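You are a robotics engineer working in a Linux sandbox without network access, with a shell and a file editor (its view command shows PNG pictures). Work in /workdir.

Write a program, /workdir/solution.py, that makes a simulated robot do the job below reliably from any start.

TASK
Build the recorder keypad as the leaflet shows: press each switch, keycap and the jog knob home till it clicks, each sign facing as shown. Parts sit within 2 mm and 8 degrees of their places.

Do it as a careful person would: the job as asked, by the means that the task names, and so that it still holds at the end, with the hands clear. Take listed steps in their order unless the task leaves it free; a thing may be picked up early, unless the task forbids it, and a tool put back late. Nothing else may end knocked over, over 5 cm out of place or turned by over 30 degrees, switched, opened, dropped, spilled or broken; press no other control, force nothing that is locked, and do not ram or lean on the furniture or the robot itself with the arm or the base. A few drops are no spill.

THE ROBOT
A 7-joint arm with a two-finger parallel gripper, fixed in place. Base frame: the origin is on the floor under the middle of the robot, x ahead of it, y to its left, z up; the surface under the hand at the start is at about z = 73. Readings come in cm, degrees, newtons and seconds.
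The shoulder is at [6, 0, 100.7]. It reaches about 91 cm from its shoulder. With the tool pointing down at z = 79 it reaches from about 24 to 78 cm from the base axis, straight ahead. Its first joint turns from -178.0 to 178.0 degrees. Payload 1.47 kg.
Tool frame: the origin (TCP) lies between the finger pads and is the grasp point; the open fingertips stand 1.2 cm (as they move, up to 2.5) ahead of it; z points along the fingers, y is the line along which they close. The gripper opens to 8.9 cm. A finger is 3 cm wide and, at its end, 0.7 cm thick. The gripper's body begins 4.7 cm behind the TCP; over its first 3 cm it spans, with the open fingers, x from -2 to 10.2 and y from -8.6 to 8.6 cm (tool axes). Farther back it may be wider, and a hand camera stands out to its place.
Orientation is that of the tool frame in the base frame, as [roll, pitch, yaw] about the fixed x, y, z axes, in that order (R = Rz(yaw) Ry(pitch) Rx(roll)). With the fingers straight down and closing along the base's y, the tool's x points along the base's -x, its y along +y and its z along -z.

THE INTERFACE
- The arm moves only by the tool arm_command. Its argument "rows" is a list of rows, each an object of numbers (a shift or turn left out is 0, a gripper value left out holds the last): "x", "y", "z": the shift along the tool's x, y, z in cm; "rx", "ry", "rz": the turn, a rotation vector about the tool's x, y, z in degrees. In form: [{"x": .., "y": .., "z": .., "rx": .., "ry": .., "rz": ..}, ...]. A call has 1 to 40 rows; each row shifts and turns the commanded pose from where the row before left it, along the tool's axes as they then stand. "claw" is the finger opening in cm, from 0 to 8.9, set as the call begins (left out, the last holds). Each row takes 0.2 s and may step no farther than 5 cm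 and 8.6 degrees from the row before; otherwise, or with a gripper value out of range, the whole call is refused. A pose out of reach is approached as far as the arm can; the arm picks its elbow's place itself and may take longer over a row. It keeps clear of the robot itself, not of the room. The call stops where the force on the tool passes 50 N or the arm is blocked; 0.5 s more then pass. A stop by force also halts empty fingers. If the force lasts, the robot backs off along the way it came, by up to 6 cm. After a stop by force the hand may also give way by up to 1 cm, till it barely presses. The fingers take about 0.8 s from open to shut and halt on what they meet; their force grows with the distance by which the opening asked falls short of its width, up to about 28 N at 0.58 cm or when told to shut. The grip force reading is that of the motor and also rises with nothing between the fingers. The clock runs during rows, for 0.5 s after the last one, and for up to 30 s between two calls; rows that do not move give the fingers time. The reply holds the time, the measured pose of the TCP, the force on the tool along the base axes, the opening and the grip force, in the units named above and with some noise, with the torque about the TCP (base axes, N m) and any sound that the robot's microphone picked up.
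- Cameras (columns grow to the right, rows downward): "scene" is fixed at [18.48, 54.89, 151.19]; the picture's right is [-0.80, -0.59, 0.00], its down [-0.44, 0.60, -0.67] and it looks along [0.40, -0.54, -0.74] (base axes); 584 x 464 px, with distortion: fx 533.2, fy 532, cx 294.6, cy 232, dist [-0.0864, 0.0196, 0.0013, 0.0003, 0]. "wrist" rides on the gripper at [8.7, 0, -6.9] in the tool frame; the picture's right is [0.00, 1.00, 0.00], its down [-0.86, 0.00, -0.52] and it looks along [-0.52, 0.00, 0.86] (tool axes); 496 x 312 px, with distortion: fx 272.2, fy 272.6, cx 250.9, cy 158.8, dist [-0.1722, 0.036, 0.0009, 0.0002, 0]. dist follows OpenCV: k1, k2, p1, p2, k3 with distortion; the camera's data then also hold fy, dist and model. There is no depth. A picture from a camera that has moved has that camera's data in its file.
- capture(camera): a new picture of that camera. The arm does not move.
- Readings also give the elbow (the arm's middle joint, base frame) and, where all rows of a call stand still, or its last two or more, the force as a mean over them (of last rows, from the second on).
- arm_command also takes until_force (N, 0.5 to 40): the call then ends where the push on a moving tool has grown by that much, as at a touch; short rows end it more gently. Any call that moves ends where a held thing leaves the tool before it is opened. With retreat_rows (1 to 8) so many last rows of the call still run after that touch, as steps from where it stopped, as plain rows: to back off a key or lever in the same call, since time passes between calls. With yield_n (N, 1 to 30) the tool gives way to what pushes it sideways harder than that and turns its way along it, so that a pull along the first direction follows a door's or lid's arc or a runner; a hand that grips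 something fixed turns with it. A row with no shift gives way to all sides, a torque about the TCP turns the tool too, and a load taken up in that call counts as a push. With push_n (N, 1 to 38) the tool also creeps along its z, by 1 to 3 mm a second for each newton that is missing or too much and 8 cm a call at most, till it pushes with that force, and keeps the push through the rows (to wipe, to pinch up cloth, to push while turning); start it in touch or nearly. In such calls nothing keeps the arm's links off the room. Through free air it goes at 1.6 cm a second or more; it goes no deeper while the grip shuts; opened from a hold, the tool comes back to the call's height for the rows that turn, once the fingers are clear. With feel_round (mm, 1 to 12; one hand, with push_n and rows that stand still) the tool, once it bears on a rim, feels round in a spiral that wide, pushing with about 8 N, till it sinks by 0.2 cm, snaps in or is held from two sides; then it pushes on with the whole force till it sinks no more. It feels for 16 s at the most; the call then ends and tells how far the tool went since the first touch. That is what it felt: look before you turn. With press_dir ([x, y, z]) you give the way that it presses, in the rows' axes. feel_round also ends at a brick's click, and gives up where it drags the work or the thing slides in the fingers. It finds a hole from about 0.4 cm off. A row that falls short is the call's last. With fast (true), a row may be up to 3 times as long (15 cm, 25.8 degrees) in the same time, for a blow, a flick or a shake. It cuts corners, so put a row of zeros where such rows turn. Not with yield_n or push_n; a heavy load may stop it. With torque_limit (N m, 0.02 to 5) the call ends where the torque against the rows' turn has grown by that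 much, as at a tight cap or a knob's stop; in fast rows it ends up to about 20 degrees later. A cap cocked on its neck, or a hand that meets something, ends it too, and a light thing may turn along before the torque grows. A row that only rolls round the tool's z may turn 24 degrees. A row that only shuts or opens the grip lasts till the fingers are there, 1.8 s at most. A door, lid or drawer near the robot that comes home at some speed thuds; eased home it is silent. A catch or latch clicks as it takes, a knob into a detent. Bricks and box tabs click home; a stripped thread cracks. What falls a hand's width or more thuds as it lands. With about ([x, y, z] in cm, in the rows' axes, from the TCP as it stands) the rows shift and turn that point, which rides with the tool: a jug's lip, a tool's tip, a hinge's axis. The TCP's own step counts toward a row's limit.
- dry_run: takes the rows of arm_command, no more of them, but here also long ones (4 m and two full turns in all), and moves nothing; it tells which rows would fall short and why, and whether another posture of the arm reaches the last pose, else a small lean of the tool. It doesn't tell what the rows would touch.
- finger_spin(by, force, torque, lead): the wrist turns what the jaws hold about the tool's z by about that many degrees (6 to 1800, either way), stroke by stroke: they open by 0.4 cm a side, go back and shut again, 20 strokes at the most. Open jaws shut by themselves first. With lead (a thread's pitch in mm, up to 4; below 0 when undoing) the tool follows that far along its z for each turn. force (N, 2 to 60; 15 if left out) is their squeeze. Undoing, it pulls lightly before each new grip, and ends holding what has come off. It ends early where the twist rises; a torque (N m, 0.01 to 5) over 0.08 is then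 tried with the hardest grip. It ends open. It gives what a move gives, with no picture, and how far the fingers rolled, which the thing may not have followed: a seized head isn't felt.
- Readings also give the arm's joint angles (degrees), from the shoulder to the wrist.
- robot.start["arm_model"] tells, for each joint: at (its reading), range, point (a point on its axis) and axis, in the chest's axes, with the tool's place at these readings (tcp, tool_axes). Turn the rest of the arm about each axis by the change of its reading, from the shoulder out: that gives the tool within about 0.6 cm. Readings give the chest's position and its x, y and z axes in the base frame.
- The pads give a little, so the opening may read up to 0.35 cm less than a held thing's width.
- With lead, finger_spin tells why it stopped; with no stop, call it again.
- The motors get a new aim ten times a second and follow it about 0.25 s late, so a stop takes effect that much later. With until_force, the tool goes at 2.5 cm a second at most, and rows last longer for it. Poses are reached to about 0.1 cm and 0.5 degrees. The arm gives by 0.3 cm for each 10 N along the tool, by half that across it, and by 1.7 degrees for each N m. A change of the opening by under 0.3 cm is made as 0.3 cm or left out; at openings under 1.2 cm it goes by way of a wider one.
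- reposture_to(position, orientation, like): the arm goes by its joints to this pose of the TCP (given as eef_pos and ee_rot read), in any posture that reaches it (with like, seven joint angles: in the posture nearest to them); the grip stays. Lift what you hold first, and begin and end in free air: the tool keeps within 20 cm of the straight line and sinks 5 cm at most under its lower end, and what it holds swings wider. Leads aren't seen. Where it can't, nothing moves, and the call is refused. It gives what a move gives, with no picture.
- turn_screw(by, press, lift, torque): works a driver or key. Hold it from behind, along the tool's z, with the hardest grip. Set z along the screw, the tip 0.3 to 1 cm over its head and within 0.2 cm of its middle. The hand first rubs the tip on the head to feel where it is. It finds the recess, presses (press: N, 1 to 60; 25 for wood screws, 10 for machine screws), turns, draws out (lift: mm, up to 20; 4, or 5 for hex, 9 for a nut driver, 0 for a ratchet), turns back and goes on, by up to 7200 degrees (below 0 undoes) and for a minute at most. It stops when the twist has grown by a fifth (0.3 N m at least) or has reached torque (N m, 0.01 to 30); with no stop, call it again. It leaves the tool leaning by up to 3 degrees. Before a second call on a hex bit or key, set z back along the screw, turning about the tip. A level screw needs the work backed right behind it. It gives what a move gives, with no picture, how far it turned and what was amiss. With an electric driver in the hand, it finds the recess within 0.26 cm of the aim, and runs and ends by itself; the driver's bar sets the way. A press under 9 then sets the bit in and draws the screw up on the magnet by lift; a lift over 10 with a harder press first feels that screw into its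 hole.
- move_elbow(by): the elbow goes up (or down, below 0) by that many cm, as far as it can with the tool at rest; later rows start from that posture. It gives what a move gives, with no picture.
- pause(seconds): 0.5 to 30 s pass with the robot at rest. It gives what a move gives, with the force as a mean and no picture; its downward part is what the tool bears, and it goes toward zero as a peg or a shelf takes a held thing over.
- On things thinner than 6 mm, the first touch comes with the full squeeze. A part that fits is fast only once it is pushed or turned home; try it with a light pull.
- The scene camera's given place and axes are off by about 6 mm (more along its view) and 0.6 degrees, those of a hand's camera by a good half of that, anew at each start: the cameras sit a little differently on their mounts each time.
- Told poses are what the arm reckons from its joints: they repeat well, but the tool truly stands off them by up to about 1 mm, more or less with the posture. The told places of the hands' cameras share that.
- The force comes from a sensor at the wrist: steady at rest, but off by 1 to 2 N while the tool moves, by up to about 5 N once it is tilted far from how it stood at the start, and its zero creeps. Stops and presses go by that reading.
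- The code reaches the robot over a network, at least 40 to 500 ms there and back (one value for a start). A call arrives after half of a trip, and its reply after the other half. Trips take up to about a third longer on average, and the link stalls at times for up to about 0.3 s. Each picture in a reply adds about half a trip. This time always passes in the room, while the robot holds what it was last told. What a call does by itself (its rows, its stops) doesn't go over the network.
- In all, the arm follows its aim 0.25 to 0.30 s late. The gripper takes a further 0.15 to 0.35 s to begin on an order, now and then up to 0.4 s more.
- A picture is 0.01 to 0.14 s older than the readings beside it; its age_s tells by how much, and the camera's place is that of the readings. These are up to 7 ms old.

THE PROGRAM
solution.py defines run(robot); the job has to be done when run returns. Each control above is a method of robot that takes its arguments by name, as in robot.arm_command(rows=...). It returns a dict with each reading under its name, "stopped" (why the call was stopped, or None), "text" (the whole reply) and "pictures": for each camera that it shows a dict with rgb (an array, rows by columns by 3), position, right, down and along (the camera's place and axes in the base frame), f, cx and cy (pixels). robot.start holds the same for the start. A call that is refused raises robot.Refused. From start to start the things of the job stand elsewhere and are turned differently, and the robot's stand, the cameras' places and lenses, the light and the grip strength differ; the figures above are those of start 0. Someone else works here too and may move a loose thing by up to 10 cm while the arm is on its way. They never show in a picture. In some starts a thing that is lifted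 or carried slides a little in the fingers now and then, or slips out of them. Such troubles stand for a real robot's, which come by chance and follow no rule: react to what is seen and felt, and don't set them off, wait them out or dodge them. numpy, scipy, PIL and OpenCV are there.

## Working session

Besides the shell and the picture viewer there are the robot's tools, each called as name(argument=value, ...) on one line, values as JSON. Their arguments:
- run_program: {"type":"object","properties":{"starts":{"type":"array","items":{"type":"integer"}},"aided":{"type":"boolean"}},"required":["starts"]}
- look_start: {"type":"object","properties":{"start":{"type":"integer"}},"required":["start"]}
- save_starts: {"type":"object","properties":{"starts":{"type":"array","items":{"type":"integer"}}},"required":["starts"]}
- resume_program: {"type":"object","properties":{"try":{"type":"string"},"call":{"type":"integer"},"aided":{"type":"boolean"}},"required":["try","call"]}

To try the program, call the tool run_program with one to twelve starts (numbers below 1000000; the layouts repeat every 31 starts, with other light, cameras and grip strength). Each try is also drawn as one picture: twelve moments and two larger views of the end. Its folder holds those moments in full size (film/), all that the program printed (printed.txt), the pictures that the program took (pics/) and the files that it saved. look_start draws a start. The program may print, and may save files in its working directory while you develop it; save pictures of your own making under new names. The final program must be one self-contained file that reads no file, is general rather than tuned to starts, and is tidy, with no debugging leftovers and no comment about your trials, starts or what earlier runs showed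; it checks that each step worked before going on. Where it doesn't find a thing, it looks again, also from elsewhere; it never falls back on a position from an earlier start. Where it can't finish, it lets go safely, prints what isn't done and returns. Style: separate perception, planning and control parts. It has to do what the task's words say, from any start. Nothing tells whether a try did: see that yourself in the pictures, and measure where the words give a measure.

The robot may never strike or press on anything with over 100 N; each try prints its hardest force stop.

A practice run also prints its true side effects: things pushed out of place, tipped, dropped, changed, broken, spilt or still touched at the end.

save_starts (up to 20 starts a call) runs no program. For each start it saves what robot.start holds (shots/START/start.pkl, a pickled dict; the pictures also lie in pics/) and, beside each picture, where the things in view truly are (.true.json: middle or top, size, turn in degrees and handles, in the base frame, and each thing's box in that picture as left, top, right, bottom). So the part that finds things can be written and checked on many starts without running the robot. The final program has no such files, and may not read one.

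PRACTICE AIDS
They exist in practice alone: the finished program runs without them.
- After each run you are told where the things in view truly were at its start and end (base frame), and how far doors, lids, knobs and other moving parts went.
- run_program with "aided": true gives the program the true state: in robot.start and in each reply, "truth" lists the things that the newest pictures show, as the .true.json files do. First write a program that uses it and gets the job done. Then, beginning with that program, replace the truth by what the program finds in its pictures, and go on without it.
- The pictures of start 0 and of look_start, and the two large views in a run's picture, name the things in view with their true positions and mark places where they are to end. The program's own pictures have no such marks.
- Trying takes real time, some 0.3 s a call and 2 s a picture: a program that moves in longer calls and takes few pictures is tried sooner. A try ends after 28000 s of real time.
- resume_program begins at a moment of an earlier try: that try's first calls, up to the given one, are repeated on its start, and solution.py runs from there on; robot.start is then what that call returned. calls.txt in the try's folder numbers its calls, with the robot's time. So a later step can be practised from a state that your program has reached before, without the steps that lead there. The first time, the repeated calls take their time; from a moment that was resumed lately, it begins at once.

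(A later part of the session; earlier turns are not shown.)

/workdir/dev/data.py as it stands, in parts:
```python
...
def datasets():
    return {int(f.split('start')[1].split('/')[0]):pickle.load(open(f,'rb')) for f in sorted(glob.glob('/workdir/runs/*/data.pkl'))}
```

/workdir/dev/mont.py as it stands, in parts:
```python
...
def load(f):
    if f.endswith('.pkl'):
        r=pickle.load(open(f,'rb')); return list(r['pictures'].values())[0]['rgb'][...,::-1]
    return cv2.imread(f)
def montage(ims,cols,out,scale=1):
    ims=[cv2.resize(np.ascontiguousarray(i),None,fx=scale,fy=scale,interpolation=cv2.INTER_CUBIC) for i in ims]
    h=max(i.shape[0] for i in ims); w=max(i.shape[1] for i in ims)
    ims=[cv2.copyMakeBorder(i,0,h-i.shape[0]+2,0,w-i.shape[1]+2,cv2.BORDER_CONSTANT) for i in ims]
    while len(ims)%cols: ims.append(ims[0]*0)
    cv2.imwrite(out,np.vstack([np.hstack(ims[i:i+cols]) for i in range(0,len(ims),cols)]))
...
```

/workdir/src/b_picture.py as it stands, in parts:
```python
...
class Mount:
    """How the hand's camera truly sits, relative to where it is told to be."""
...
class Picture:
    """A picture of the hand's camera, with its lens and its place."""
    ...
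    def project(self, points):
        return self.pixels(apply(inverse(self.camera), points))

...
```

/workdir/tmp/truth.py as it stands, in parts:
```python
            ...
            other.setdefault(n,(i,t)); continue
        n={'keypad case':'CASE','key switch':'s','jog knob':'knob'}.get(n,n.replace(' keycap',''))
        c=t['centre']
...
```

```bash
cd /workdir; cat src/a_geometry.py src/b_picture.py src/b_scene.py
```

```text
"""Builds the recorder keypad: six switches, six keycaps and the jog knob, in the leaflet's order.

Lengths are in cm, angles in degrees, and poses are 4 x 4 matrices in the base frame.
The file has four parts: geometry, perception, planning and control.
"""
import itertools
from dataclasses import dataclass, field

import cv2
import numpy as np
from scipy import ndimage
from scipy.spatial.transform import Rotation

DESK_Z = 73.0

# Half sizes of the things on the desk.
BOARD_HALF = np.array([32.0, 12.0, 0.4])
HOLDER_HALF = np.array([12.0, 1.7, 0.6])
LEAFLET_HALF = np.array([16.0, 21.0, 2.5])    # up the sheet, across it, and the stand behind it
LEAFLET_SLOPE = 57.0
BOARD_Z = DESK_Z + 2 * BOARD_HALF[2]

# The case, measured from the middle of its top.
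CASE_HALF = np.array([10.5, 4.0, 1.1])
HOLE_HALF = 0.72
KEY_PLACES = [np.array([-8.6 + 2.4 * i, 0.6, 0.0]) for i in range(6)]
SHAFT_PLACE = np.array([7.65, 0.2, 0.0])

CAMERA_IN_TOOL = np.array([8.7, 0.0, -6.9])
FINGER_HALF_WIDTH = 1.5
TRAVEL_HEIGHT = 6.8    # of the hand's lowest point, over the desk
TRAVEL_STEP = 3.5

# ======================================================================================
# Geometry
# ======================================================================================

X, Y, Z = np.eye(3)


def unit(vector):
    return vector / np.linalg.norm(vector, axis=-1, keepdims=True)


def wrap(angle, period=360.0):
    return (angle + period / 2) % period - period / 2


def turn(rotation_vector):
    return Rotation.from_rotvec(rotation_vector, degrees=True).as_matrix()


def turn_vector(rotation):
    return Rotation.from_matrix(rotation).as_rotvec(degrees=True)


def swing(start, end):
    """The rotation vector of the shortest turn that takes one direction to another."""
    axis = np.cross(start, end)
    sine = np.linalg.norm(axis)
    angle = np.degrees(np.arctan2(sine, start @ end))
    return (axis / sine if sine > 1e-9 else X) * angle


def bearing(vector):
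    return np.degrees(np.arctan2(vector[1], vector[0]))


def tilt_of(pose):
    return np.degrees(np.arccos(np.clip(pose[2, 2], -1, 1)))


def make_pose(rotation=np.eye(3), position=(0, 0, 0)):
    pose = np.eye(4)
    pose[:3, :3], pose[:3, 3] = rotation, position
    return pose


def inverse(pose):
    return make_pose(pose[:3, :3].T, -pose[:3, :3].T @ pose[:3, 3])


def apply(pose, points):
    return np.asarray(points) @ pose[:3, :3].T + pose[:3, 3]


def shifted(pose, shift):
    return make_pose(pose[:3, :3], pose[:3, 3] + shift)


def nudged(pose, twist):
    """The pose moved by a shift (cm) and a turn (radians), both in its own axes."""
    return pose @ make_pose(turn(np.degrees(twist[3:])), twist[:3])


def twist_between(start, end):
    """The inverse of nudged."""
    change = inverse(start) @ end
    return np.r_[change[:3, 3], np.radians(turn_vector(change[:3, :3]))]


def pointing_down(heading, pitch=0.0):
    """Tool axes with the camera's side toward `heading`; a positive pitch raises the camera."""
    return turn(heading * Z) @ np.diag([1.0, -1.0, -1.0]) @ turn(pitch * Y)


def rectangle(half_x, half_y, z=0.0, x=0.0, y=0.0):
    """Corners, counter-clockwise seen from above."""
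    return np.array([[x + i * half_x, y + j * half_y, z]
                     for i, j in ((-1, -1), (1, -1), (1, 1), (-1, 1))])


@dataclass
class Block:
    """A box that the hand has to keep clear of."""
    pose: np.ndarray
    half: np.ndarray

    def distance(self, points):
        excess = np.abs(apply(inverse(self.pose), points)) - self.half
        return np.linalg.norm(np.maximum(excess, 0), axis=-1) + np.minimum(excess.max(axis=-1), 0)


def clearance(points, blocks):
    """The least distance from each set of points (..., n, 3) to the desk and the blocks."""
    distance = points[..., 2] - DESK_Z
    for block in blocks:
        distance = np.minimum(distance, block.distance(points))
    return distance.min(axis=-1)


def tip_depth(opening):
    """How far the fingertips stand ahead of the TCP; they swing on links of 5.5 cm."""
    return np.sqrt(5.5 ** 2 - ((opening - 1.8) / 2) ** 2) - 3.0


def lattice(*axes):
    return np.array(list(itertools.product(*axes)), float)


def finger_points(opening):
    """Points on the two fingers; z counts from the fingertips."""
    across = np.linspace(-FINGER_HALF_WIDTH, FINGER_HALF_WIDTH, 13)
    rims = across[[0, -1]]
    one = np.vstack([lattice(across, [0, 0.62], [0]),
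                     lattice(rims, [0, 0.68], np.arange(-0.25, -1.6, -0.25)),
                     lattice(across[2:-2:2], [0.7], [-0.5, -1.0]),
                     lattice(across[::2], [1.25], [-1.6, -2.4]),
                     lattice(rims, [0, 1.3], [-2.0, -2.5, -3.0, -3.6])]) + opening / 2 * Y
    return np.vstack([one, one * [1, -1, 1]])


def body_points(opening):
    """Points on the knuckles, the body and the camera; z counts from the fingertips."""
    knuckle = opening / 2 + 4.2
    body = np.vstack([lattice([-2, 2], [-knuckle, 0, knuckle], [-4.7, -8]),
                      lattice([6.5, 10.2], [-3, 0, 3], [-4.9, -9]),
                      lattice([-4.2, 4.2], [-5.5, 0, 5.5], [-9, -14]),
                      lattice([-7.5, 5], [-4.5, 4.5], [-14, -20])]) - tip_depth(opening) * Z
    return np.vstack([body, lattice([-1.9, 1.9], [1.6 - knuckle, knuckle - 1.6], [-4.4])])


# ======================================================================================
# Perception: pictures and colours
# ======================================================================================

BOARD_RGB = np.array([66.0, 86.0, 114.0])
WOOD_RGB = np.array([172.0, 146.0, 102.0])


def tones(rgb):
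    """Log colour as (blue over red, green over both, brightness)."""
    mix = np.array([[-1, 0, 1], [-0.5, 1, -0.5], [1 / 3, 1 / 3, 1 / 3]], np.float32)
    return np.log(np.asarray(rgb, np.float32) + 8) @ mix.T


def blur(image, sigma):
    return cv2.GaussianBlur(image.astype(np.float32), (0, 0), sigma)


def spread(image, weight, sigma):
    """Smooths an image by its weighted pixels alone, which also fills in the others."""
    weight = weight.astype(np.float32)
    overall = (image * weight[..., None]).sum(axis=(0, 1)) / (weight.sum() + 1e-6)
    return ((blur(image * weight[..., None], sigma) + 1e-3 * overall)
            / (blur(weight, sigma)[..., None] + 1e-3))


def sample(image, pixels):
    """Image values at (rows, columns, 2) pixel places; zero outside the image."""
    return cv2.remap(image, pixels.astype(np.float32), None, cv2.INTER_LINEAR)


@dataclass
class Mount:
    """How the hand's camera truly sits, relative to where it is told to be."""
    correction: np.ndarray = field(default_factory=make_pose)
    margin: int = 12    # pixels by which the fingers may be off in a picture


class Picture:
    """A picture of the hand's camera, with its lens and its place."""

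    def __init__(self, data, tool, opening, mount):
        self.rgb = data["rgb"].astype(np.float32)
        axes = np.column_stack([data["right"], data["down"], data["along"]])
        self.told = make_pose(Rotation.from_matrix(axes).as_matrix(), data["position"])
        self.focal = np.array([data["f"], data.get("fy", data["f"])])
        self.centre = np.array([data["cx"], data["cy"]])
        self.distortion = data.get("dist", np.zeros(5))
        self.tool, self.mount = tool, mount
        self.free = self._beside_fingers(opening)
        self.tones = self._evenly_lit_tones()

    @property
    def camera(self):
        return self.told @ self.mount.correction

    def pixels(self, points):
        """Pixel places of points given in the camera's axes."""
        k1, k2, p1, p2, k3 = self.distortion
        x, y = np.moveaxis(points[..., :2] / np.maximum(points[..., 2:], 0.5), -1, 0)
        r2 = x * x + y * y
        capped = np.minimum(r2, 2.5)
        radial = 1 + capped * (k1 + capped * (k2 + capped * k3))
        return np.stack([x * radial + 2 * p1 * x * y + p2 * (r2 + 2 * x * x),
                         y * radial + 2 * p2 * x * y + p1 * (r2 + 2 * y * y)],
                        axis=-1) * self.focal + self.centre

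    def project(self, points):
        return self.pixels(apply(inverse(self.camera), points))

    def outline(self, points):
        return cv2.convexHull(np.round(self.project(points)).astype(np.int32))

    def shows(self, point):
        around = self.project(point + rectangle(0.7, 0.7))
        return sample(self.free, around[None]).min() > 0.99

    def _beside_fingers(self, opening):
        hidden = np.zeros(self.rgb.shape[:2], np.uint8)
        width = [-FINGER_HALF_WIDTH, FINGER_HALF_WIDTH]
        finger = np.vstack([lattice(width, [0, 0.7], [0]), lattice(width, [0, 1.5], [-1.6, -4.6])])
        knuckle = np.vstack([lattice([-1.9, 1.9], [0.2, 1.9], [-3.2]),
                             lattice([-1.9, 1.9], [-0.6, 4.6], [-6.8])])
        for piece, side in itertools.product((finger, knuckle), (1, -1)):
            points = (piece + [0, opening / 2, tip_depth(opening)]) * [1, side, 1]
            cv2.fillConvexPoly(hidden, self.outline(apply(self.tool, points)), 1)
        size = 2 * self.mount.margin + 1
        return 1 - cv2.dilate(hidden, np.ones((size, size), np.uint8)).astype(np.float32)

    def _evenly_lit_tones(self):
        """Takes out the colour cast and the shadows, with the board and the desk as references."""
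        raw = tones(blur(self.rgb, 0.7))
        small, free = raw[::4, ::4], self.free[::4, ::4] > 0
        light = np.zeros_like(small)
        for sigma, limits in ((40, (0.25, 0.12, 1.0)), (12, (0.2, 0.07, 0.7)), (4, (0.17, 0.06, 0.6))):
            bluish = (small - light)[..., :1] > 0
            offset = small - np.where(bluish, tones(BOARD_RGB), tones(WOOD_RGB))
            known = free & np.all(np.abs(offset - light) < limits, axis=-1)
            light = spread(offset, ndimage.binary_erosion(known), sigma)
        return raw - cv2.resize(light, raw.shape[1::-1])


# ======================================================================================
# Perception: the work board, the holder, the leaflet and the case
# ======================================================================================


def rim(corners, spacing):
    """Points along a level outline, each with the direction that leads out of the outline."""
    rows = []
    for start, end in zip(corners, np.roll(corners, -1, axis=0)):
        length = np.linalg.norm(end - start)
        along = (end - start) / length
        for distance in np.linspace(0.4, length - 0.4, max(2, round(length / spacing))):
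            rows.append(np.r_[start + distance * along, np.cross(along, Z)])
    return np.array(rows)


def measure_edges(picture, pose, edges, reach):
    """Finds the rim points that stand out against what lies behind them.

    Gives those points, where they are seen and the edge's direction of search in the picture.
    """
    eye = apply(inverse(pose), picture.camera[:3, 3])
    edges = edges[np.sum((eye - edges[:, :3]) * edges[:, 3:], axis=1) < -0.3]
    points, outward = edges[:, :3], edges[:, 3:]
    if not len(points):
        return points, np.zeros((0, 2)), np.zeros((0, 2))
    pixels = picture.project(apply(pose, points))
    along = unit(picture.project(apply(pose, points + 0.05 * np.cross(Z, outward))) - pixels)
    across = along[:, ::-1] * [1, -1]
    steps = np.arange(-reach - 1, reach + 1.1, 0.5)
    lines = pixels[:, None] + steps[:, None] * across[:, None]
    profile = np.mean([sample(picture.rgb, lines + k * along[:, None]) for k in range(-3, 4)], axis=0)
    slope = np.linalg.norm(ndimage.gaussian_filter1d(profile, 1.6, axis=1, order=1), axis=-1)
    peak = 2 + np.argmax((slope * np.exp(-0.5 * (steps / reach) ** 2))[:, 2:-2], axis=1)
    rows = np.arange(len(peak))
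    peak += np.argmax([slope[rows, peak + k] for k in (-1, 0, 1)], axis=0) - 1
    before, top, after = (slope[rows, peak + k] for k in (-1, 0, 1))
    offset = steps[peak] + 0.25 * (after - before) / np.maximum(2 * top - before - after, 1e-6)
    good = (top > 2.5) & (top >= np.maximum(before, after)) & (sample(picture.free, lines).min(axis=1) > 0.99)
    return points[good], (pixels + offset[:, None] * across)[good], across[good]


def fit_edges(pictures, pose, edges, leeway, reaches=(8, 4, 2.5), mount=None):
    """Moves a pose till its edges match the pictures; with a mount, that is corrected too.

    `leeway` tells how far each of the pose's six values may be off. Gives the pose and the
    number of points that match.
    """
    start = pose
    leeway = np.r_[leeway, [0.4] * 3, [0.01] * 3] if mount else np.asarray(leeway)

    def misfit(change, measured):
        correction = nudged(mount.correction, change[6:]) if mount else pictures[0].mount.correction
        moved = nudged(pose, change[:6])
        return np.concatenate([
            np.sum((picture.pixels(apply(inverse(picture.told @ correction) @ moved, points)) - seen)
                   * across, axis=1) for picture, (points, seen, across) in zip(pictures, measured)])

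    for reach in reaches:
        measured = [measure_edges(picture, pose, edges, reach) for picture in pictures]
        for scale in (reach / 2, reach / 3, reach / 5):
            error = misfit(np.zeros(len(leeway)), measured)
            slopes = np.column_stack([(misfit(step, measured) - error) / 1e-4
                                      for step in 1e-4 * np.eye(len(leeway))])
            weighted = slopes.T / (scale ** 2 + error ** 2)
            gone = twist_between(start, pose)
            if mount:
                gone = np.r_[gone, twist_between(np.eye(4), mount.correction)]
            change = -np.linalg.solve(weighted @ slopes + np.diag(leeway ** -2.0),
                                      weighted @ error + gone / leeway ** 2)
            pose = nudged(pose, change[:6])
            if mount:
                mount.correction = nudged(mount.correction, change[6:])
    return pose, int(np.sum(np.abs(misfit(np.zeros(len(leeway)), measured)) < 1.0))


class Plan:
    """A grid over the desk on which pictures are laid out as if seen from above."""
    CELL = 0.3

    def __init__(self, low=(28.0, -66.0), high=(94.0, 66.0)):
        self.xy = np.stack(np.meshgrid(*(np.arange(a, b, self.CELL) for a, b in zip(low, high))), axis=-1)

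    def points(self, z):
        return np.dstack([self.xy, np.full(self.xy.shape[:2], z)])

    def lay_out(self, pictures, images, z):
        """The mean of one image per picture, on the level z, and the weight of what was seen."""
        total, weights = 0.0, 0.0
        points = self.points(z)
        for picture, image in zip(pictures, images):
            pixels = picture.project(points)
            nearness = (25 / np.linalg.norm(points - picture.camera[:3, 3], axis=-1)) ** 2
            weight = sample(picture.free, pixels) * nearness
            total, weights = total + weight * sample(image.astype(np.float32), pixels), weights + weight
        return (total / (weights + 1e-6)).astype(np.float32), weights

    def find(self, layout, z, pattern, radius, yaws, allowed=True):
        """The pose on the level z at which a pattern (a function of x and y) fits best."""
        steps = np.arange(-round(radius / self.CELL), round(radius / self.CELL) + 1) * self.CELL
        grid = np.stack(np.meshgrid(steps, steps), axis=-1)
        best, found = -np.inf, None
        for yaw in yaws:
            x, y = np.moveaxis(grid @ turn(yaw * Z)[:2, :2], -1, 0)
            score = cv2.filter2D(layout, -1, pattern(x, y).astype(np.float32), borderType=cv2.BORDER_REPLICATE)
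            score = np.where(allowed, score, -np.inf)
            if score.max() > best:
                best = score.max()
                found = make_pose(turn(yaw * Z), self.points(z).reshape(-1, 3)[score.argmax()])
        return found


def slab_pattern(half):
    """Rewards what fills a rectangle and penalises what goes on around it."""
    def pattern(x, y):
        outside = np.maximum(np.abs(x) - half[0], np.abs(y) - half[1])
        inside, around = outside < 0, (outside > 0.3) & (outside < 2.0)
        return inside / inside.sum() - around / around.sum()
    return pattern


def leaflet_pattern(x, y):
    """The sheet's pale foot, with bare desk before and beside it."""
    foot = (x > 0) & (x < 1.2) & (np.abs(y) < LEAFLET_HALF[1])
    bare = (x > -1.2) & (x < 1.2) & (np.abs(y) < LEAFLET_HALF[1] + 4) & ~foot
    return foot * 1.0 - bare


def is_pale(picture):
    return (np.abs(picture.tones[..., 0]) < 0.25) & (picture.tones[..., 2] > 4.45)


def find_board(pictures):
    """The middle of the blue board's top; its x runs along the board and its y away from the robot."""
    plan = Plan()
    blue = [np.all(np.abs(picture.tones - tones(BOARD_RGB)) < (0.2, 0.08, 0.7), axis=-1)
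            for picture in pictures]
    layout, _ = plan.lay_out(pictures, blue, BOARD_Z)
    if layout.sum() * Plan.CELL ** 2 < BOARD_HALF[0] * BOARD_HALF[1]:
        return None
    return plan.find(layout, BOARD_Z, slab_pattern(BOARD_HALF), 37, range(-150, -29, 2))


def case_edges(open_holes):
    holes = [rim(rectangle(HOLE_HALF, HOLE_HALF, 0, *KEY_PLACES[i][:2])[::-1], 0.5) for i in open_holes]
    return np.vstack([rim(rectangle(*CASE_HALF[:2]), 0.5), *holes])


def find_case(pictures, open_holes):
    """The middle of the case's top; its x points to the knob's end."""
    plan, z = Plan(), BOARD_Z + 2 * CASE_HALF[2]
    layout, _ = plan.lay_out(pictures, map(is_pale, pictures), z)

    def pattern(x, y):
        keys = np.any([np.maximum(np.abs(x - a), np.abs(y - b)) < 0.7 for a, b, _ in KEY_PLACES], axis=0)
        return slab_pattern(CASE_HALF)(x, y) - 0.25 * keys / keys.sum()

    rough = plan.find(layout, z, pattern, 14, range(0, 360, 4))
    pose, matches = fit_edges(pictures, rough, case_edges(open_holes), (1, 1, 0.5, 0.04, 0.04, 0.1))
    return pose if matches >= 50 else None


class Bench:
    """The things that stay where they are: the board, the switch holder and the leaflet."""

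    def __init__(self, pictures):
        plan, level = Plan(), (1, 1, 0.05, 1e-4, 1e-4, 0.05)
        self.board, _ = fit_edges(pictures, find_board(pictures), rim(rectangle(*BOARD_HALF[:2]), 1), level)
        along, away, _ = np.moveaxis(apply(inverse(self.board), plan.points(DESK_Z)), -1, 0)
        pale = [is_pale(picture) for picture in pictures]

        z = BOARD_Z + 2 * HOLDER_HALF[2]
        rough = plan.find(plan.lay_out(pictures, pale, z)[0], z, slab_pattern(HOLDER_HALF), 15,
                          range(-180, 0, 3), np.abs(away) < BOARD_HALF[1] + 3)
        self.holder, _ = fit_edges(pictures, rough, rim(rectangle(*HOLDER_HALF[:2]), 0.7), level, (5, 2.5))

        facing = bearing(self.board[:3, 1])
        self.leaflet = plan.find(plan.lay_out(pictures, pale, DESK_Z)[0], DESK_Z, leaflet_pattern, 26,
                                 facing + np.arange(-20, 20.1, 0.5),
                                 (away > BOARD_HALF[1]) & (away < BOARD_HALF[1] + 14) & (np.abs(along) < 20))

    def blocks(self):
        sheet = self.leaflet @ make_pose(turn(-LEAFLET_SLOPE * Y)) @ make_pose(position=LEAFLET_HALF[0] * X)
        return {"board": block_under(self.board, BOARD_HALF), "holder": block_under(self.holder, HOLDER_HALF),
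                "leaflet": block_under(sheet, LEAFLET_HALF)}


def block_under(top, half):
    return Block(top @ make_pose(position=-half[2] * Z), half)
```

```bash
cd /workdir; cat src/d_kinematics.py src/e_room.py dev/collect.py dev/data.py dev/t_scene.py dev/build.sh dev/mont.py
```

```text
# ======================================================================================
# Planning
# ======================================================================================


class Kinematics:
    """Tells which tool poses the arm reaches comfortably, with its elbow up."""

    def __init__(self, start):
        model = start["arm_model"]
        self.chest = make_pose(np.array(start["chest axes"]).T, start["chest position"])
        self.zero = np.array(model["at"])
        self.points = np.array(model["point"])
        self.axes = unit(np.array(model["axis"]))
        self.tool = make_pose(np.array(model["tool_axes"]).T, model["tcp"])
        self.low, self.high = np.array(model["range"]).T + [[12], [-12]]
        self.low[3] = 42.0    # the elbow stays bent
        self.low[5] = 12.0    # the wrist does not flip
        self.shoulder = apply(self.chest, self.points[0])
        self.wrist = apply(inverse(self.tool), self.points[6])
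        self.span = np.linalg.norm(np.diff(self.points[[0, 3, 5, 6]], axis=0), axis=1).sum()

    def azimuth(self, position):
        return bearing(position - self.shoulder)

    def forward(self, joints):
        """The tool pose, and a point on and the direction of each joint's axis."""
        frame, points, axes = self.chest, [], []
        for point, axis, angle in zip(self.points, self.axes, np.radians(joints - self.zero)):
            points.append(apply(frame, point))
            axes.append(frame[:3, :3] @ axis)
            rotation = cv2.Rodrigues(axis * angle)[0]
            frame = frame @ make_pose(rotation, point - rotation @ point)
        return frame @ self.tool, np.array(points), np.array(axes)

    def posture(self, pose, strict=True):
        """Joint angles for the pose, or None where it is out of reach or, if strict, near a limit."""
        if np.linalg.norm(apply(pose, self.wrist) - self.shoulder) > self.span:
            return None
        azimuth = self.azimuth(apply(pose, [0, 0, -20]))
        roll = wrap(azimuth - heading_of(pose))
        joints = np.array([azimuth, 35.0, 0.0, 90.0, 0.0, 55.0, roll])
        for _ in range(30):
            reached, points, axes = self.forward(joints)
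            error = np.r_[pose[:3, 3] - reached[:3, 3],
                          20 * cv2.Rodrigues(pose[:3, :3] @ reached[:3, :3].T)[0].ravel()]
            if np.linalg.norm(error) < 0.05:
                joints[6] = wrap(joints[6])
                in_range = np.all((joints > self.low) & (joints < self.high))
                return joints if not strict or (in_range and points[5, 2] > DESK_Z + 11) else None
            jacobian = np.vstack([np.cross(axes, reached[:3, 3] - points).T, 20 * axes.T])
            jacobian[:, 2] = 0
            step = np.degrees(jacobian.T @ np.linalg.solve(jacobian @ jacobian.T + np.eye(6), error))
            joints = joints + step * min(1.0, 20 / np.abs(step).max())
        return None


def heading_of(pose):
    """Where the camera's side of the tool would face if the tool were set upright."""
    return bearing(turn(swing(pose[:3, 2], -Z)) @ pose[:3, 0])


def straight_path(start, goal, step, turn_step=7.5):
    """Poses along a straight move, without the start."""
    rotation = turn_vector(start[:3, :3].T @ goal[:3, :3])
    shift = goal[:3, 3] - start[:3, 3]
    count = int(max(np.linalg.norm(shift) / step, np.linalg.norm(rotation) / turn_step)) + 1
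    return [make_pose(start[:3, :3] @ turn(rotation * share), start[:3, 3] + shift * share)
            for share in np.arange(1, count + 1) / count]


def rolling_path(start, goal, roll, step):
    """Like straight_path, but the heading changes the way round that is nearest to `roll`."""
    headings = np.array([heading_of(start), heading_of(goal)])
    change = roll + wrap(headings[1] - headings[0] - roll)
    lean, last_lean = swing(-Z, start[:3, 2]), swing(-Z, goal[:3, 2])
    shift = goal[:3, 3] - start[:3, 3]
    count = int(max(np.linalg.norm(shift) / step,
                    (abs(change) + np.linalg.norm(last_lean - lean)) / 8.4)) + 1
    return [make_pose(turn(lean + (last_lean - lean) * share)
                      @ pointing_down(headings[0] + change * share), start[:3, 3] + shift * share)
            for share in np.arange(1, count + 1) / count]


def hand_clearance(tool, opening, blocks):
    points = np.vstack([finger_points(opening)[::3], body_points(opening)])
    return clearance(apply(tool, points + tip_depth(opening) * Z), blocks)


def at_travel_height(tool):
    """The pose lifted till the hand passes over everything that lies on the desk."""
    room = hand_clearance(tool, 3.0, [])
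    return shifted(tool, max(0.0, TRAVEL_HEIGHT - room) * Z)


def plan_views(target, tool, kinematics, blocks, count, avoid=()):
    """Tool poses from which the hand's camera sees the target from clearly different sides."""
    azimuth = kinematics.azimuth(target)
    roll_now = wrap(heading_of(tool) - kinematics.azimuth(tool[:3, 3]))
    sides = [Z] + [turn((azimuth + around) * Z) @ turn(slant * Y) @ Z
                   for slant in (28, 45) for around in range(0, 360, 30)]
    sides = [side for side in sides
             if clearance(target + np.outer(np.arange(2.2, 8, 0.5), side), blocks) > 0.7]
    rays = [unit(np.array([-ahead, aside, 1.0])) for ahead in (0.22, 0.5, 0.72)
            for aside in (-0.45, 0.0, 0.45)]
    options = []
    for roll in (roll_now, *range(-150, 151, 60)):
        upright = pointing_down(azimuth + roll)
        for side, ray in itertools.product(sides, rays):
            lean = np.degrees(np.arccos(np.clip(-side @ upright @ ray, -1, 1)))
            slant = np.degrees(np.arccos(side[2]))
            if lean < 40:
                cost = lean + 0.3 * abs(roll - roll_now) + max(0.0, slant - 30) * 1.5
                options.append((cost, side, upright, ray))
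    views, taken = [], list(avoid)
    for _, side, upright, ray in sorted(options, key=lambda option: option[0]):
        if any(side @ other > np.cos(np.radians(27)) for other in taken):
            continue
        axes = turn(swing(upright @ ray, -side)) @ upright
        view = make_pose(axes, target - axes @ CAMERA_IN_TOOL)
        rise = at_travel_height(view)[2, 3] - view[2, 3]
        view = shifted(view, side * max(13.0, rise / side[2]))
        if hand_clearance(view, 6.0, blocks) > 1.8 and kinematics.posture(view) is not None:
            views.append(view)
            taken.append(side)
            if len(views) == count:
                break
    return views


def plan_travel(start, joints, goal, kinematics, blocks):
    """A path between two poses at travel height that keeps the wrist within its range."""
    roll = (joints[6] - kinematics.posture(goal, strict=False)[6]
            + kinematics.azimuth(goal[:3, 3]) - kinematics.azimuth(start[:3, 3]))
    for pull in (0.0, 5.0, 10.0, 16.0):
        first, last = (shifted(end, pull * (0.15 * Z - turn(kinematics.azimuth(end[:3, 3]) * Z) @ X))
                       for end in (start, goal))
        path = rolling_path(first, last, roll, TRAVEL_STEP)
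        if all(hand_clearance(pose, 6.0, blocks) > 1.4
               and kinematics.posture(pose, strict=False) is not None for pose in path[1:-1:3]):
            break
    if pull:
        path = straight_path(start, first, TRAVEL_STEP) + path + straight_path(last, goal, TRAVEL_STEP)
    return path


import pickle, time
class Arm:
    def __init__(s, robot):
        s.robot=robot; s.kin=Kinematics(robot.start); s.note(robot.start); s.pics=[]; s.blocks=[]
    def note(s,r):
        s.reply=r; s.pose=make_pose(Rotation.from_euler('xyz',r['ee_rot'],degrees=True).as_matrix(),r['eef_pos']); s.joints=np.array(r['joint angles']); return r
    def follow(s,path,**kw):
        rows=[]
        for a,b in zip([s.pose]+path,path):
            t=twist_between(a,b); rows.append(dict(zip(('x','y','z','rx','ry','rz'),np.r_[t[:3],np.degrees(t[3:])].tolist())))
        for i in range(0,len(rows),40):
            r=s.note(s.robot.arm_command(rows=rows[i:i+40],**kw))
            if r['stopped']: print(r['stopped']); break
    def repost(s,g):
        q=s.kin.posture(g)
        s.note(s.robot.reposture_to(position=g[:3,3].tolist(),orientation=Rotation.from_matrix(g[:3,:3]).as_euler('xyz',degrees=True).tolist(),like=q.tolist()))
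    def go(s,g):
        q=s.kin.posture(g)
        if q is None: print('unreachable',g[:3,3]); return False
        s.follow(plan_travel(s.pose,s.joints,g,s.kin,s.blocks)+[g])
        e=twist_between(g,s.pose)
        if np.linalg.norm(e[:3])>.3: print('dev',e.round(2),q.round(),s.joints)
        return True
    def snap(s,tag,cam='wrist'):
        r=s.robot.capture(camera=cam)
        s.pics.append(dict(tag=tag,pic=r['pictures'][cam],tool=s.pose,w=s.reply['gripper_width'],truth=r['truth'],q=s.joints))
        return r['truth']
CAM=np.array([8.7,0,-6.9])
def cam_at(p,R): return make_pose(R,np.array(p)-R@CAM)
def run(robot):
    t0=time.time()
    a=Arm(robot); T=[]
    def add(tr):
        for t in tr:
            if 'yaw' in t and not any(u['centre']==t['centre'] for u in T): T.append(t)
    add(robot.start['truth'])
    a.pics.append(dict(tag='scene',pic=robot.start['pictures']['scene'],tool=a.pose,w=8.9,truth=robot.start['truth']))
    h=90 if a.joints[6]<0 else -90
    sg=1 if a.pose[1,3]>0 else -1
    a.repost(cam_at([52,sg*18,118],pointing_down(h,25))); add(a.snap('over'))
    a.go(cam_at([52,-sg*18,118],pointing_down(h,25))); add(a.snap('over'))
    m=[t for t in T if 'board' in t['name']]
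    m=np.array(m[0]['centre']) if m else np.array([t for t in T if 'holder' in t['name']][0]['centre'])-[8.5,0,0]
    a.blocks=[Block(make_pose(turn(-57*Y),[m[0]+17.8,m[1],73])@make_pose(position=[15.5,0,-2.5]),np.array([15.5,21,2.5])),Block(make_pose(position=[m[0]+8.5,m[1],74.4]),np.array([1.7,12,.6]))]
    for dy in np.linspace(-36,36,7)*sg:
        if a.go(cam_at([m[0]+2,m[1]+dy,99],pointing_down(h,31))): add(a.snap('survey'))
    case=[t for t in T if 'case' in t['name']][-1]; c=np.array(case['centre'])
    a.blocks.append(Block(make_pose(turn(case['yaw']*Z),c-.5*Z),np.array([10.5,4,1.1])))
    for hh,p in [(135,20),(90,0),(30,5),(-45,10),(-90,30),(-90,0)][::1 if h>0 else -1]:
        R=pointing_down(hh,p)
        if a.go(cam_at(c-18*R@unit(np.array([-.4,0,.9])),R)): a.snap('case')
    parts=[t for t in T if ('key ' in t['name'] or 'keycap' in t['name'] or 'knob' in t['name'])]
    rng=np.random.default_rng(0)
    sel=[t for t in parts if t['tilt']>3 or ('white' in t['name']) or (abs(t['centre'][0]-m[0]-7)<2.5 and abs(t['centre'][1]-m[1])<12)]
    rest=[t for t in parts if t not in sel]; sel+= [rest[i] for i in rng.permutation(len(rest))[:max(1,6-len(sel))]]
    for t in sorted(sel,key=lambda t:t['centre'][1]):
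        t1=time.time(); vs=plan_views(np.array(t['centre']),a.pose,a.kin,a.blocks,3)
        if len(vs)<3 or time.time()-t1>1.5: print('views',len(vs),time.time()-t1)
        for g in vs:
            a.go(g); a.snap(('part',t['name'],tuple(t['centre'])))
    pickle.dump(dict(pics=a.pics,truth=T),open('data.pkl','wb'))
    print(time.time()-t0, len(a.pics), len(parts))
import glob, pickle, sys
sys.path[:0]=['/workdir/dev','/workdir']
from mont import *
def datasets():
    return {int(f.split('start')[1].split('/')[0]):pickle.load(open(f,'rb')) for f in sorted(glob.glob('/workdir/runs/*/data.pkl'))}
from data import *; from lib import *; import time
D=datasets(); S={}
np.set_printoptions(suppress=True,precision=2,linewidth=200)
for k,d in D.items():
    t0=time.time(); m=Mount()
    P=lambda tags:[Picture(p['pic'],p['tool'],p['w'],m) for p in d['pics'] if p['tag'] in tags]
    ov,sv,cs=P(['over']),P(['survey']),P(['case'])
    b=find_board(ov); c=find_case(ov+sv,range(6))
    c2,n=fit_edges(cs+sv,c,case_edges(range(6)),(1,1,1,.1,.1,.1),(14,8,4,2.5,2.5),m)
    B=Bench(ov+sv)
    f=lambda p:f"{p[:3,3]} {bearing(p[:3,0]):.1f} T{tilt_of(p):.2f}"
    print(k,'board',f(b),f(B.board),'holder',f(B.holder),'leaf',f(B.leaflet))
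    tw=twist_between(np.eye(4),m.correction)
    print('    case',f(c),'->',f(c2),n,'mount',tw[:3],np.degrees(tw[3:]),f'{time.time()-t0:.1f}s')
    print('    single', *[(twist_between(c2,fit_edges([p],c2,case_edges(range(6)),(1,1,1,1e-4,1e-4,.1))[0])[:3]*10) for p in cs])
    S[k]=(m.correction,c2,B)
pickle.dump(S,open('/workdir/tmp/scenes.pkl','wb'))
#!/bin/sh
cd /workdir; cat src/[a-z]_*.py > dev/lib.py
import sys, pickle, cv2, numpy as np
def load(f):
    if f.endswith('.pkl'):
        r=pickle.load(open(f,'rb')); return list(r['pictures'].values())[0]['rgb'][...,::-1]
    return cv2.imread(f)
def montage(ims,cols,out,scale=1):
    ims=[cv2.resize(np.ascontiguousarray(i),None,fx=scale,fy=scale,interpolation=cv2.INTER_CUBIC) for i in ims]
    h=max(i.shape[0] for i in ims); w=max(i.shape[1] for i in ims)
    ims=[cv2.copyMakeBorder(i,0,h-i.shape[0]+2,0,w-i.shape[1]+2,cv2.BORDER_CONSTANT) for i in ims]
    while len(ims)%cols: ims.append(ims[0]*0)
    cv2.imwrite(out,np.vstack([np.hstack(ims[i:i+cols]) for i in range(0,len(ims),cols)]))
if __name__=='__main__':
    montage([load(f) for f in sys.argv[3:]],int(sys.argv[1]),'/workdir/tmp/m.png',float(sys.argv[2]))
```

```bash
cd /workdir; cat tmp/truth.py; cat > tmp/v1.py <<'E'
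import sys; sys.path[:0]=['/workdir/dev']
from data import *
D=datasets()
for k,d in D.items():
    print(k,len(d['pics']),[ (p['tag'][1].replace('keycap','').replace('key switch','sw')) for p in d['pics'] if isinstance(p['tag'],tuple)][::3])
d=D[17]
print(d['truth'][:6])
montage([p['pic']['rgb'][...,::-1] for p in d['pics'] if p['tag'] in ('over','survey')],3,'/workdir/tmp/m.png')
E
python3 tmp/v1.py
```

```text
import json
def truth(i):
    T=json.load(open(f'/workdir/shots/{i}/pics/000_scene.true.json'))['things']
    W=json.load(open(f'/workdir/shots/{i}/pics/000_wrist.true.json'))['things']
    for w in W:
        if not any(w['centre']==t['centre'] for t in T): T.append(w)
    return T
if __name__=='__main__':
  other={}
  for i in range(31):
    s=f'{i}: '
    for t in truth(i):
        n=t['name']
        if not ('key' in n or 'knob' in n) or 'yaw' not in t:
            other.setdefault(n,(i,t)); continue
        n={'keypad case':'CASE','key switch':'s','jog knob':'knob'}.get(n,n.replace(' keycap',''))
        c=t['centre']
        s+=f"{n}({c[0]},{c[1]},{t.get('foot_top_z',[0])[0]},y{t.get('yaw'):.0f}"+(f",T{t['tilt']}" if t.get('tilt') else '')+') '
    if i>=7: print(s)
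  for k,v in other.items():
    if 'patch' not in k: print(k,v)
17 24 ['green ', 'sw', 'black ']
19 28 ['green ', 'sw', 'sw', 'black ', 'blue ']
37 34 ['white ', 'sw', 'sw', 'sw', 'yellow ', 'jog knob']
42 34 ['green ', 'sw', 'white ', 'sw', 'sw', 'blue ']
43 34 ['green ', 'white ', 'sw', 'sw', 'sw', 'blue ']
46 33 ['green ', 'white ', 'sw', 'sw', 'sw', 'blue ']
48 34 ['green ', 'white ', 'sw', 'sw', 'black ', 'sw']
52 34 ['white ', 'blue ', 'sw', 'sw', 'sw', 'sw']
53 34 ['sw', 'sw', 'sw', 'white ', 'black ', 'jog knob']
61 32 ['green ', 'sw', 'white ', 'sw', 'sw', 'black ']
[{'name': 'keypad case', 'centre': [59.0, 12.3, 75.4], 'size': [21.0, 8.0, 3.3], 'yaw': -90.0, 'tilt': 0, 'foot_top_z': [73.8, 77.1]}, {'name': 'key switch', 'centre': [76.8, 14.9, 74.0], 'size': [1.6, 1.6, 2.0], 'yaw': 1.0, 'tilt': 30, 'foot_top_z': [72.7, 75.3]}, {'name': 'key switch', 'centre': [75.6, 32.6, 73.9], 'size': [1.6, 1.6, 2.0], 'yaw': -24.0, 'tilt': 150, 'foot_top_z': [72.7, 75.2]}, {'name': 'key switch', 'centre': [74.0, 22.7, 74.0], 'size': [1.6, 1.6, 2.0], 'yaw': -81.0, 'tilt': 0, 'foot_top_z': [73.0, 75.0]}, {'name': 'key switch', 'centre': [66.4, 28.4, 74.8], 'size': [1.6, 1.6, 2.0], 'yaw': 132.0, 'tilt': 0, 'foot_top_z': [73.8, 75.8]}, {'name': 'key switch', 'centre': [65.4, 9.9, 74.8], 'size': [1.6, 1.6, 2.0], 'yaw': 99.0, 'tilt': 0, 'foot_top_z': [73.8, 75.8]}]
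```

View /workdir/tmp/m.png

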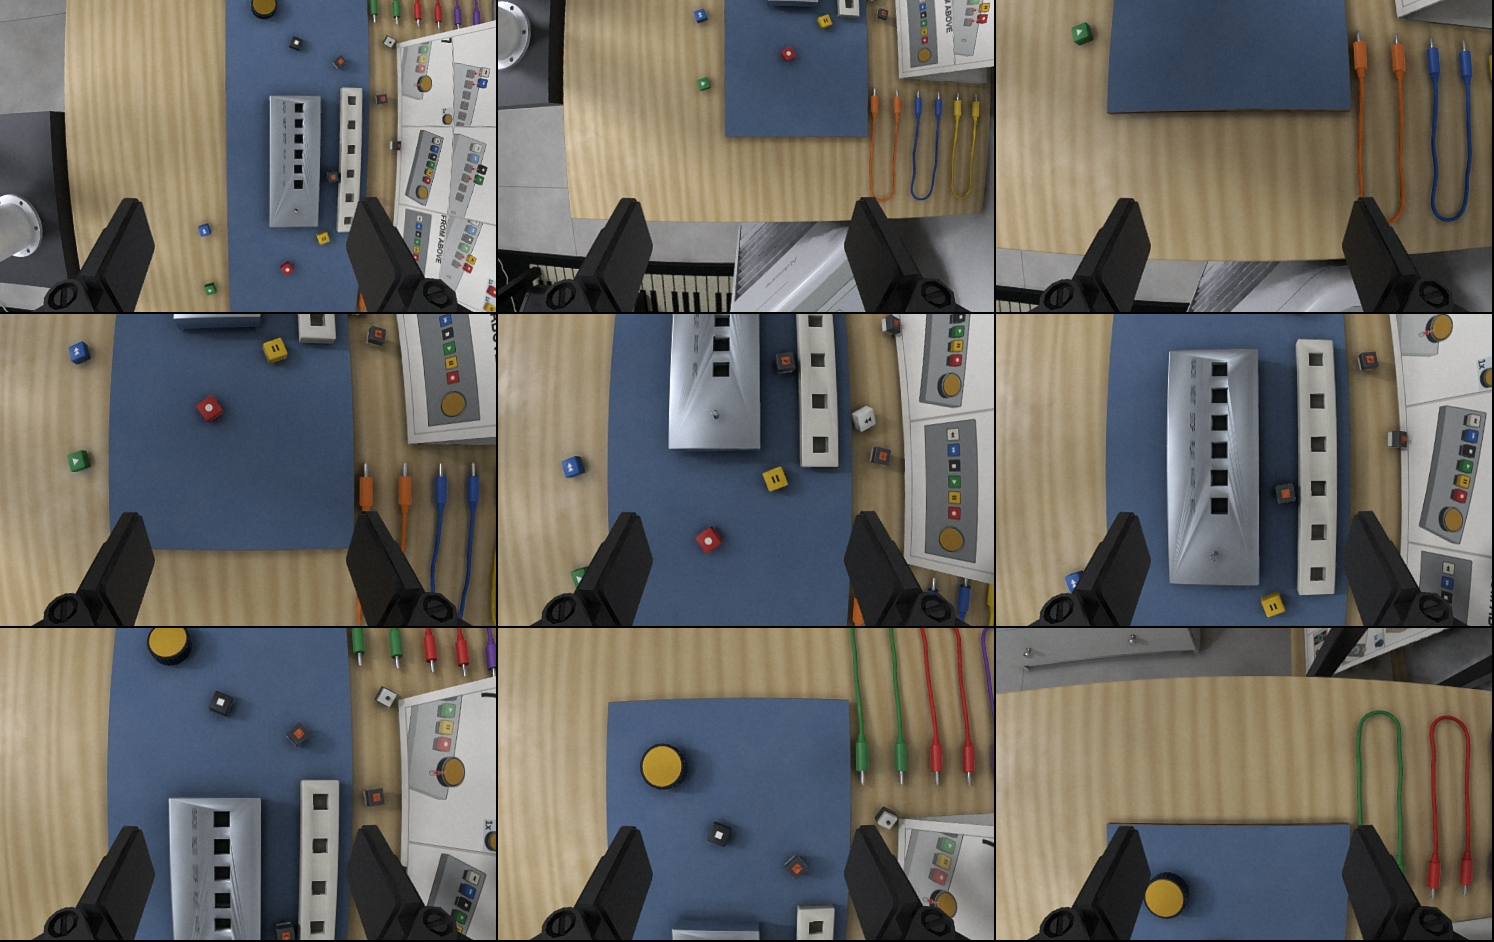

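```bash
cd /workdir; cat > tmp/v2.py <<'E'
import sys; sys.path[:0]=['/workdir/dev']
from data import *; from lib import *
D=datasets(); S=pickle.load(open('tmp/scenes.pkl','rb'))
ims=[]
for k in map(int,sys.argv[1:]):
    d=D[k]; m=Mount(S[k][0])
    for p in d['pics']:
        if isinstance(p['tag'],tuple):
            P=Picture(p['pic'],p['tool'],p['w'],m); c=P.project(np.array(p['tag'][2]))
            ims.append(cv2.getRectSubPix(np.ascontiguousarray(p['pic']['rgb'][...,::-1]),(72,72),tuple(np.round(c)+.5)))
montage(ims,9,'/workdir/tmp/m.png',2.5)
E
python3 tmp/v2.py 37 42 43
```

```text
(no output)
```

View /workdir/tmp/m.png

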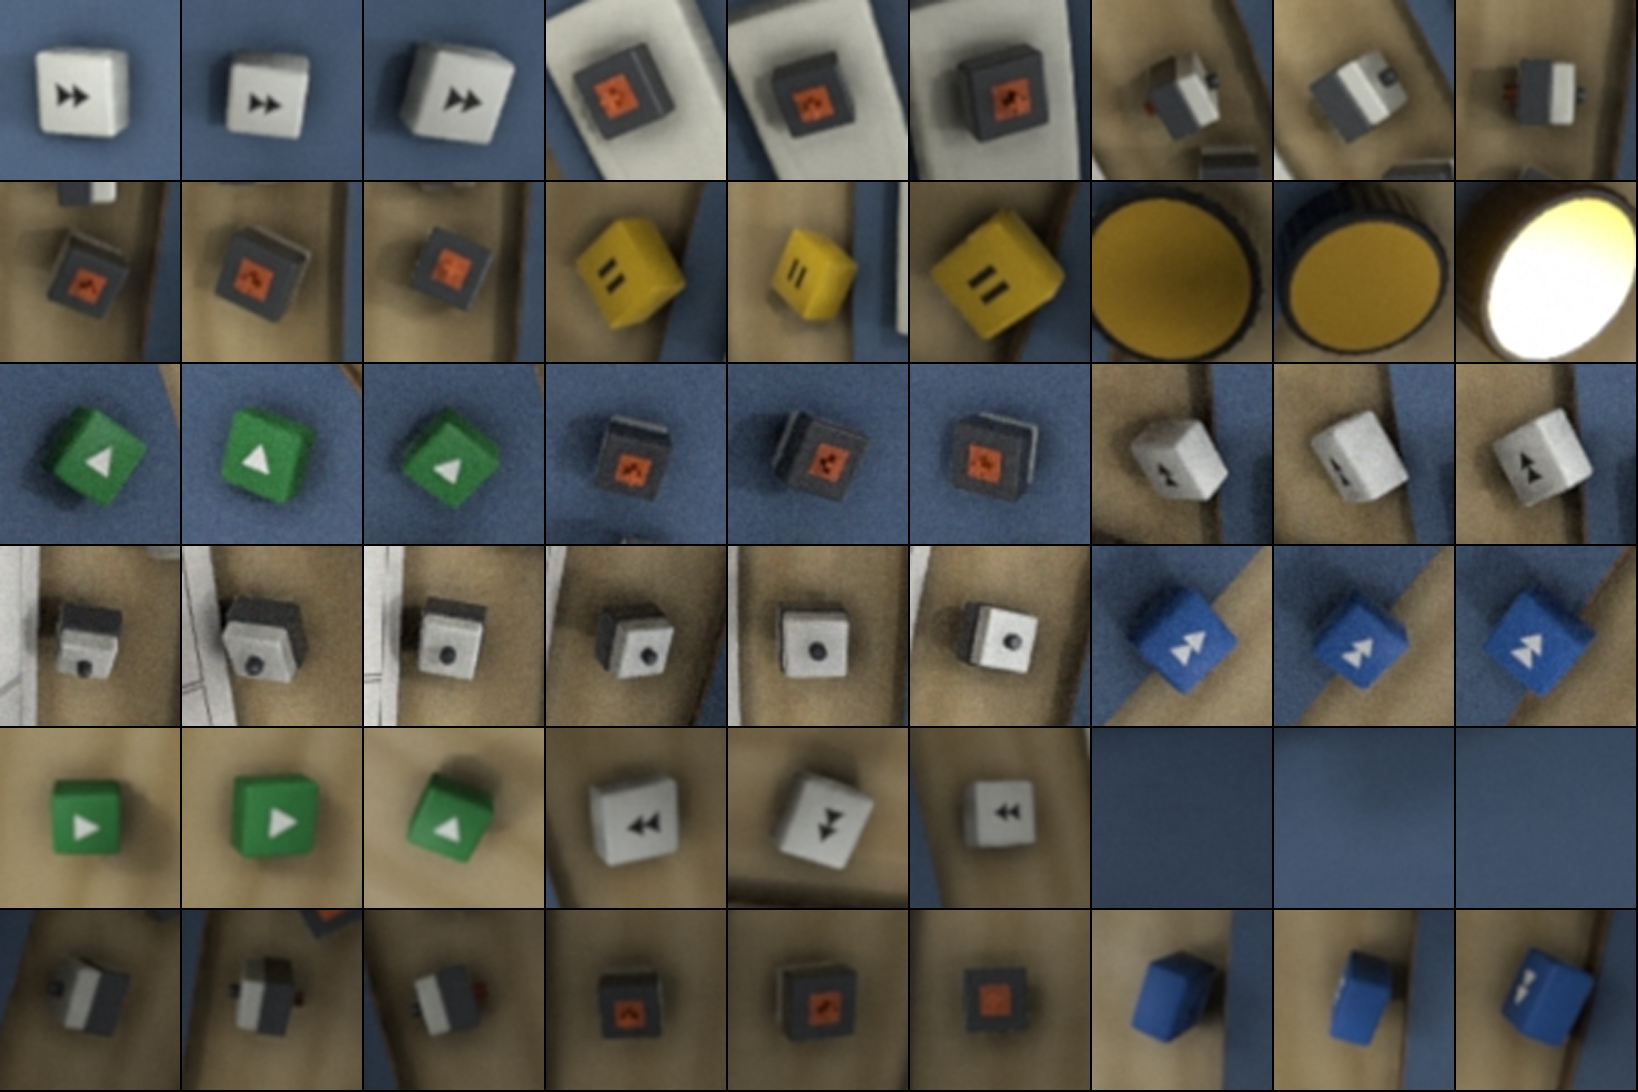

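```bash
cd /workdir; cat > tmp/v3.py <<'E'
import sys; sys.path[:0]=['/workdir/dev']
from data import *
D=datasets()
for k,d in D.items():
    seen={}
    for i,p in enumerate(d['pics']):
        for t in p['truth']:
            if 'yaw' in t and ('key' in t['name'] or 'knob' in t['name'] or 'holder' in t['name']):
                seen.setdefault((t['name'],tuple(t['centre']),t['yaw'],t['tilt']),[]).append(i)
    from collections import Counter
    c=Counter(n[0] for n in seen)
    for n,v in c.items():
        if v>(6 if n=='key switch' else 1):
            print(k,n)
            for kk,vv in seen.items():
                if kk[0]==n: print('   ',kk[1:],vv[0],vv[-1], d['pics'][vv[0]]['tool'][:3,3].round())
E
python3 tmp/v3.py
```

```text
43 key switch
    ((74.7, -14.4, 74.0), -50.0, 0) 0 33 [ 29. -29. 100.]
    ((68.6, 1.5, 74.8), -153.0, 0) 0 33 [ 29. -29. 100.]
    ((74.5, -0.2, 74.0), 8.0, 0) 0 33 [ 29. -29. 100.]
    ((73.8, -17.6, 73.8), 92.0, 90) 0 33 [ 29. -29. 100.]
    ((70.9, -2.4, 74.8), 114.0, 0) 0 33 [ 29. -29. 100.]
    ((63.3, -31.3, 74.8), 134.0, 0) 0 18 [ 29. -29. 100.]
    ((60.0, -38.8, 74.6), 107.0, 90) 19 33 [ 66. -33.  82.]
```

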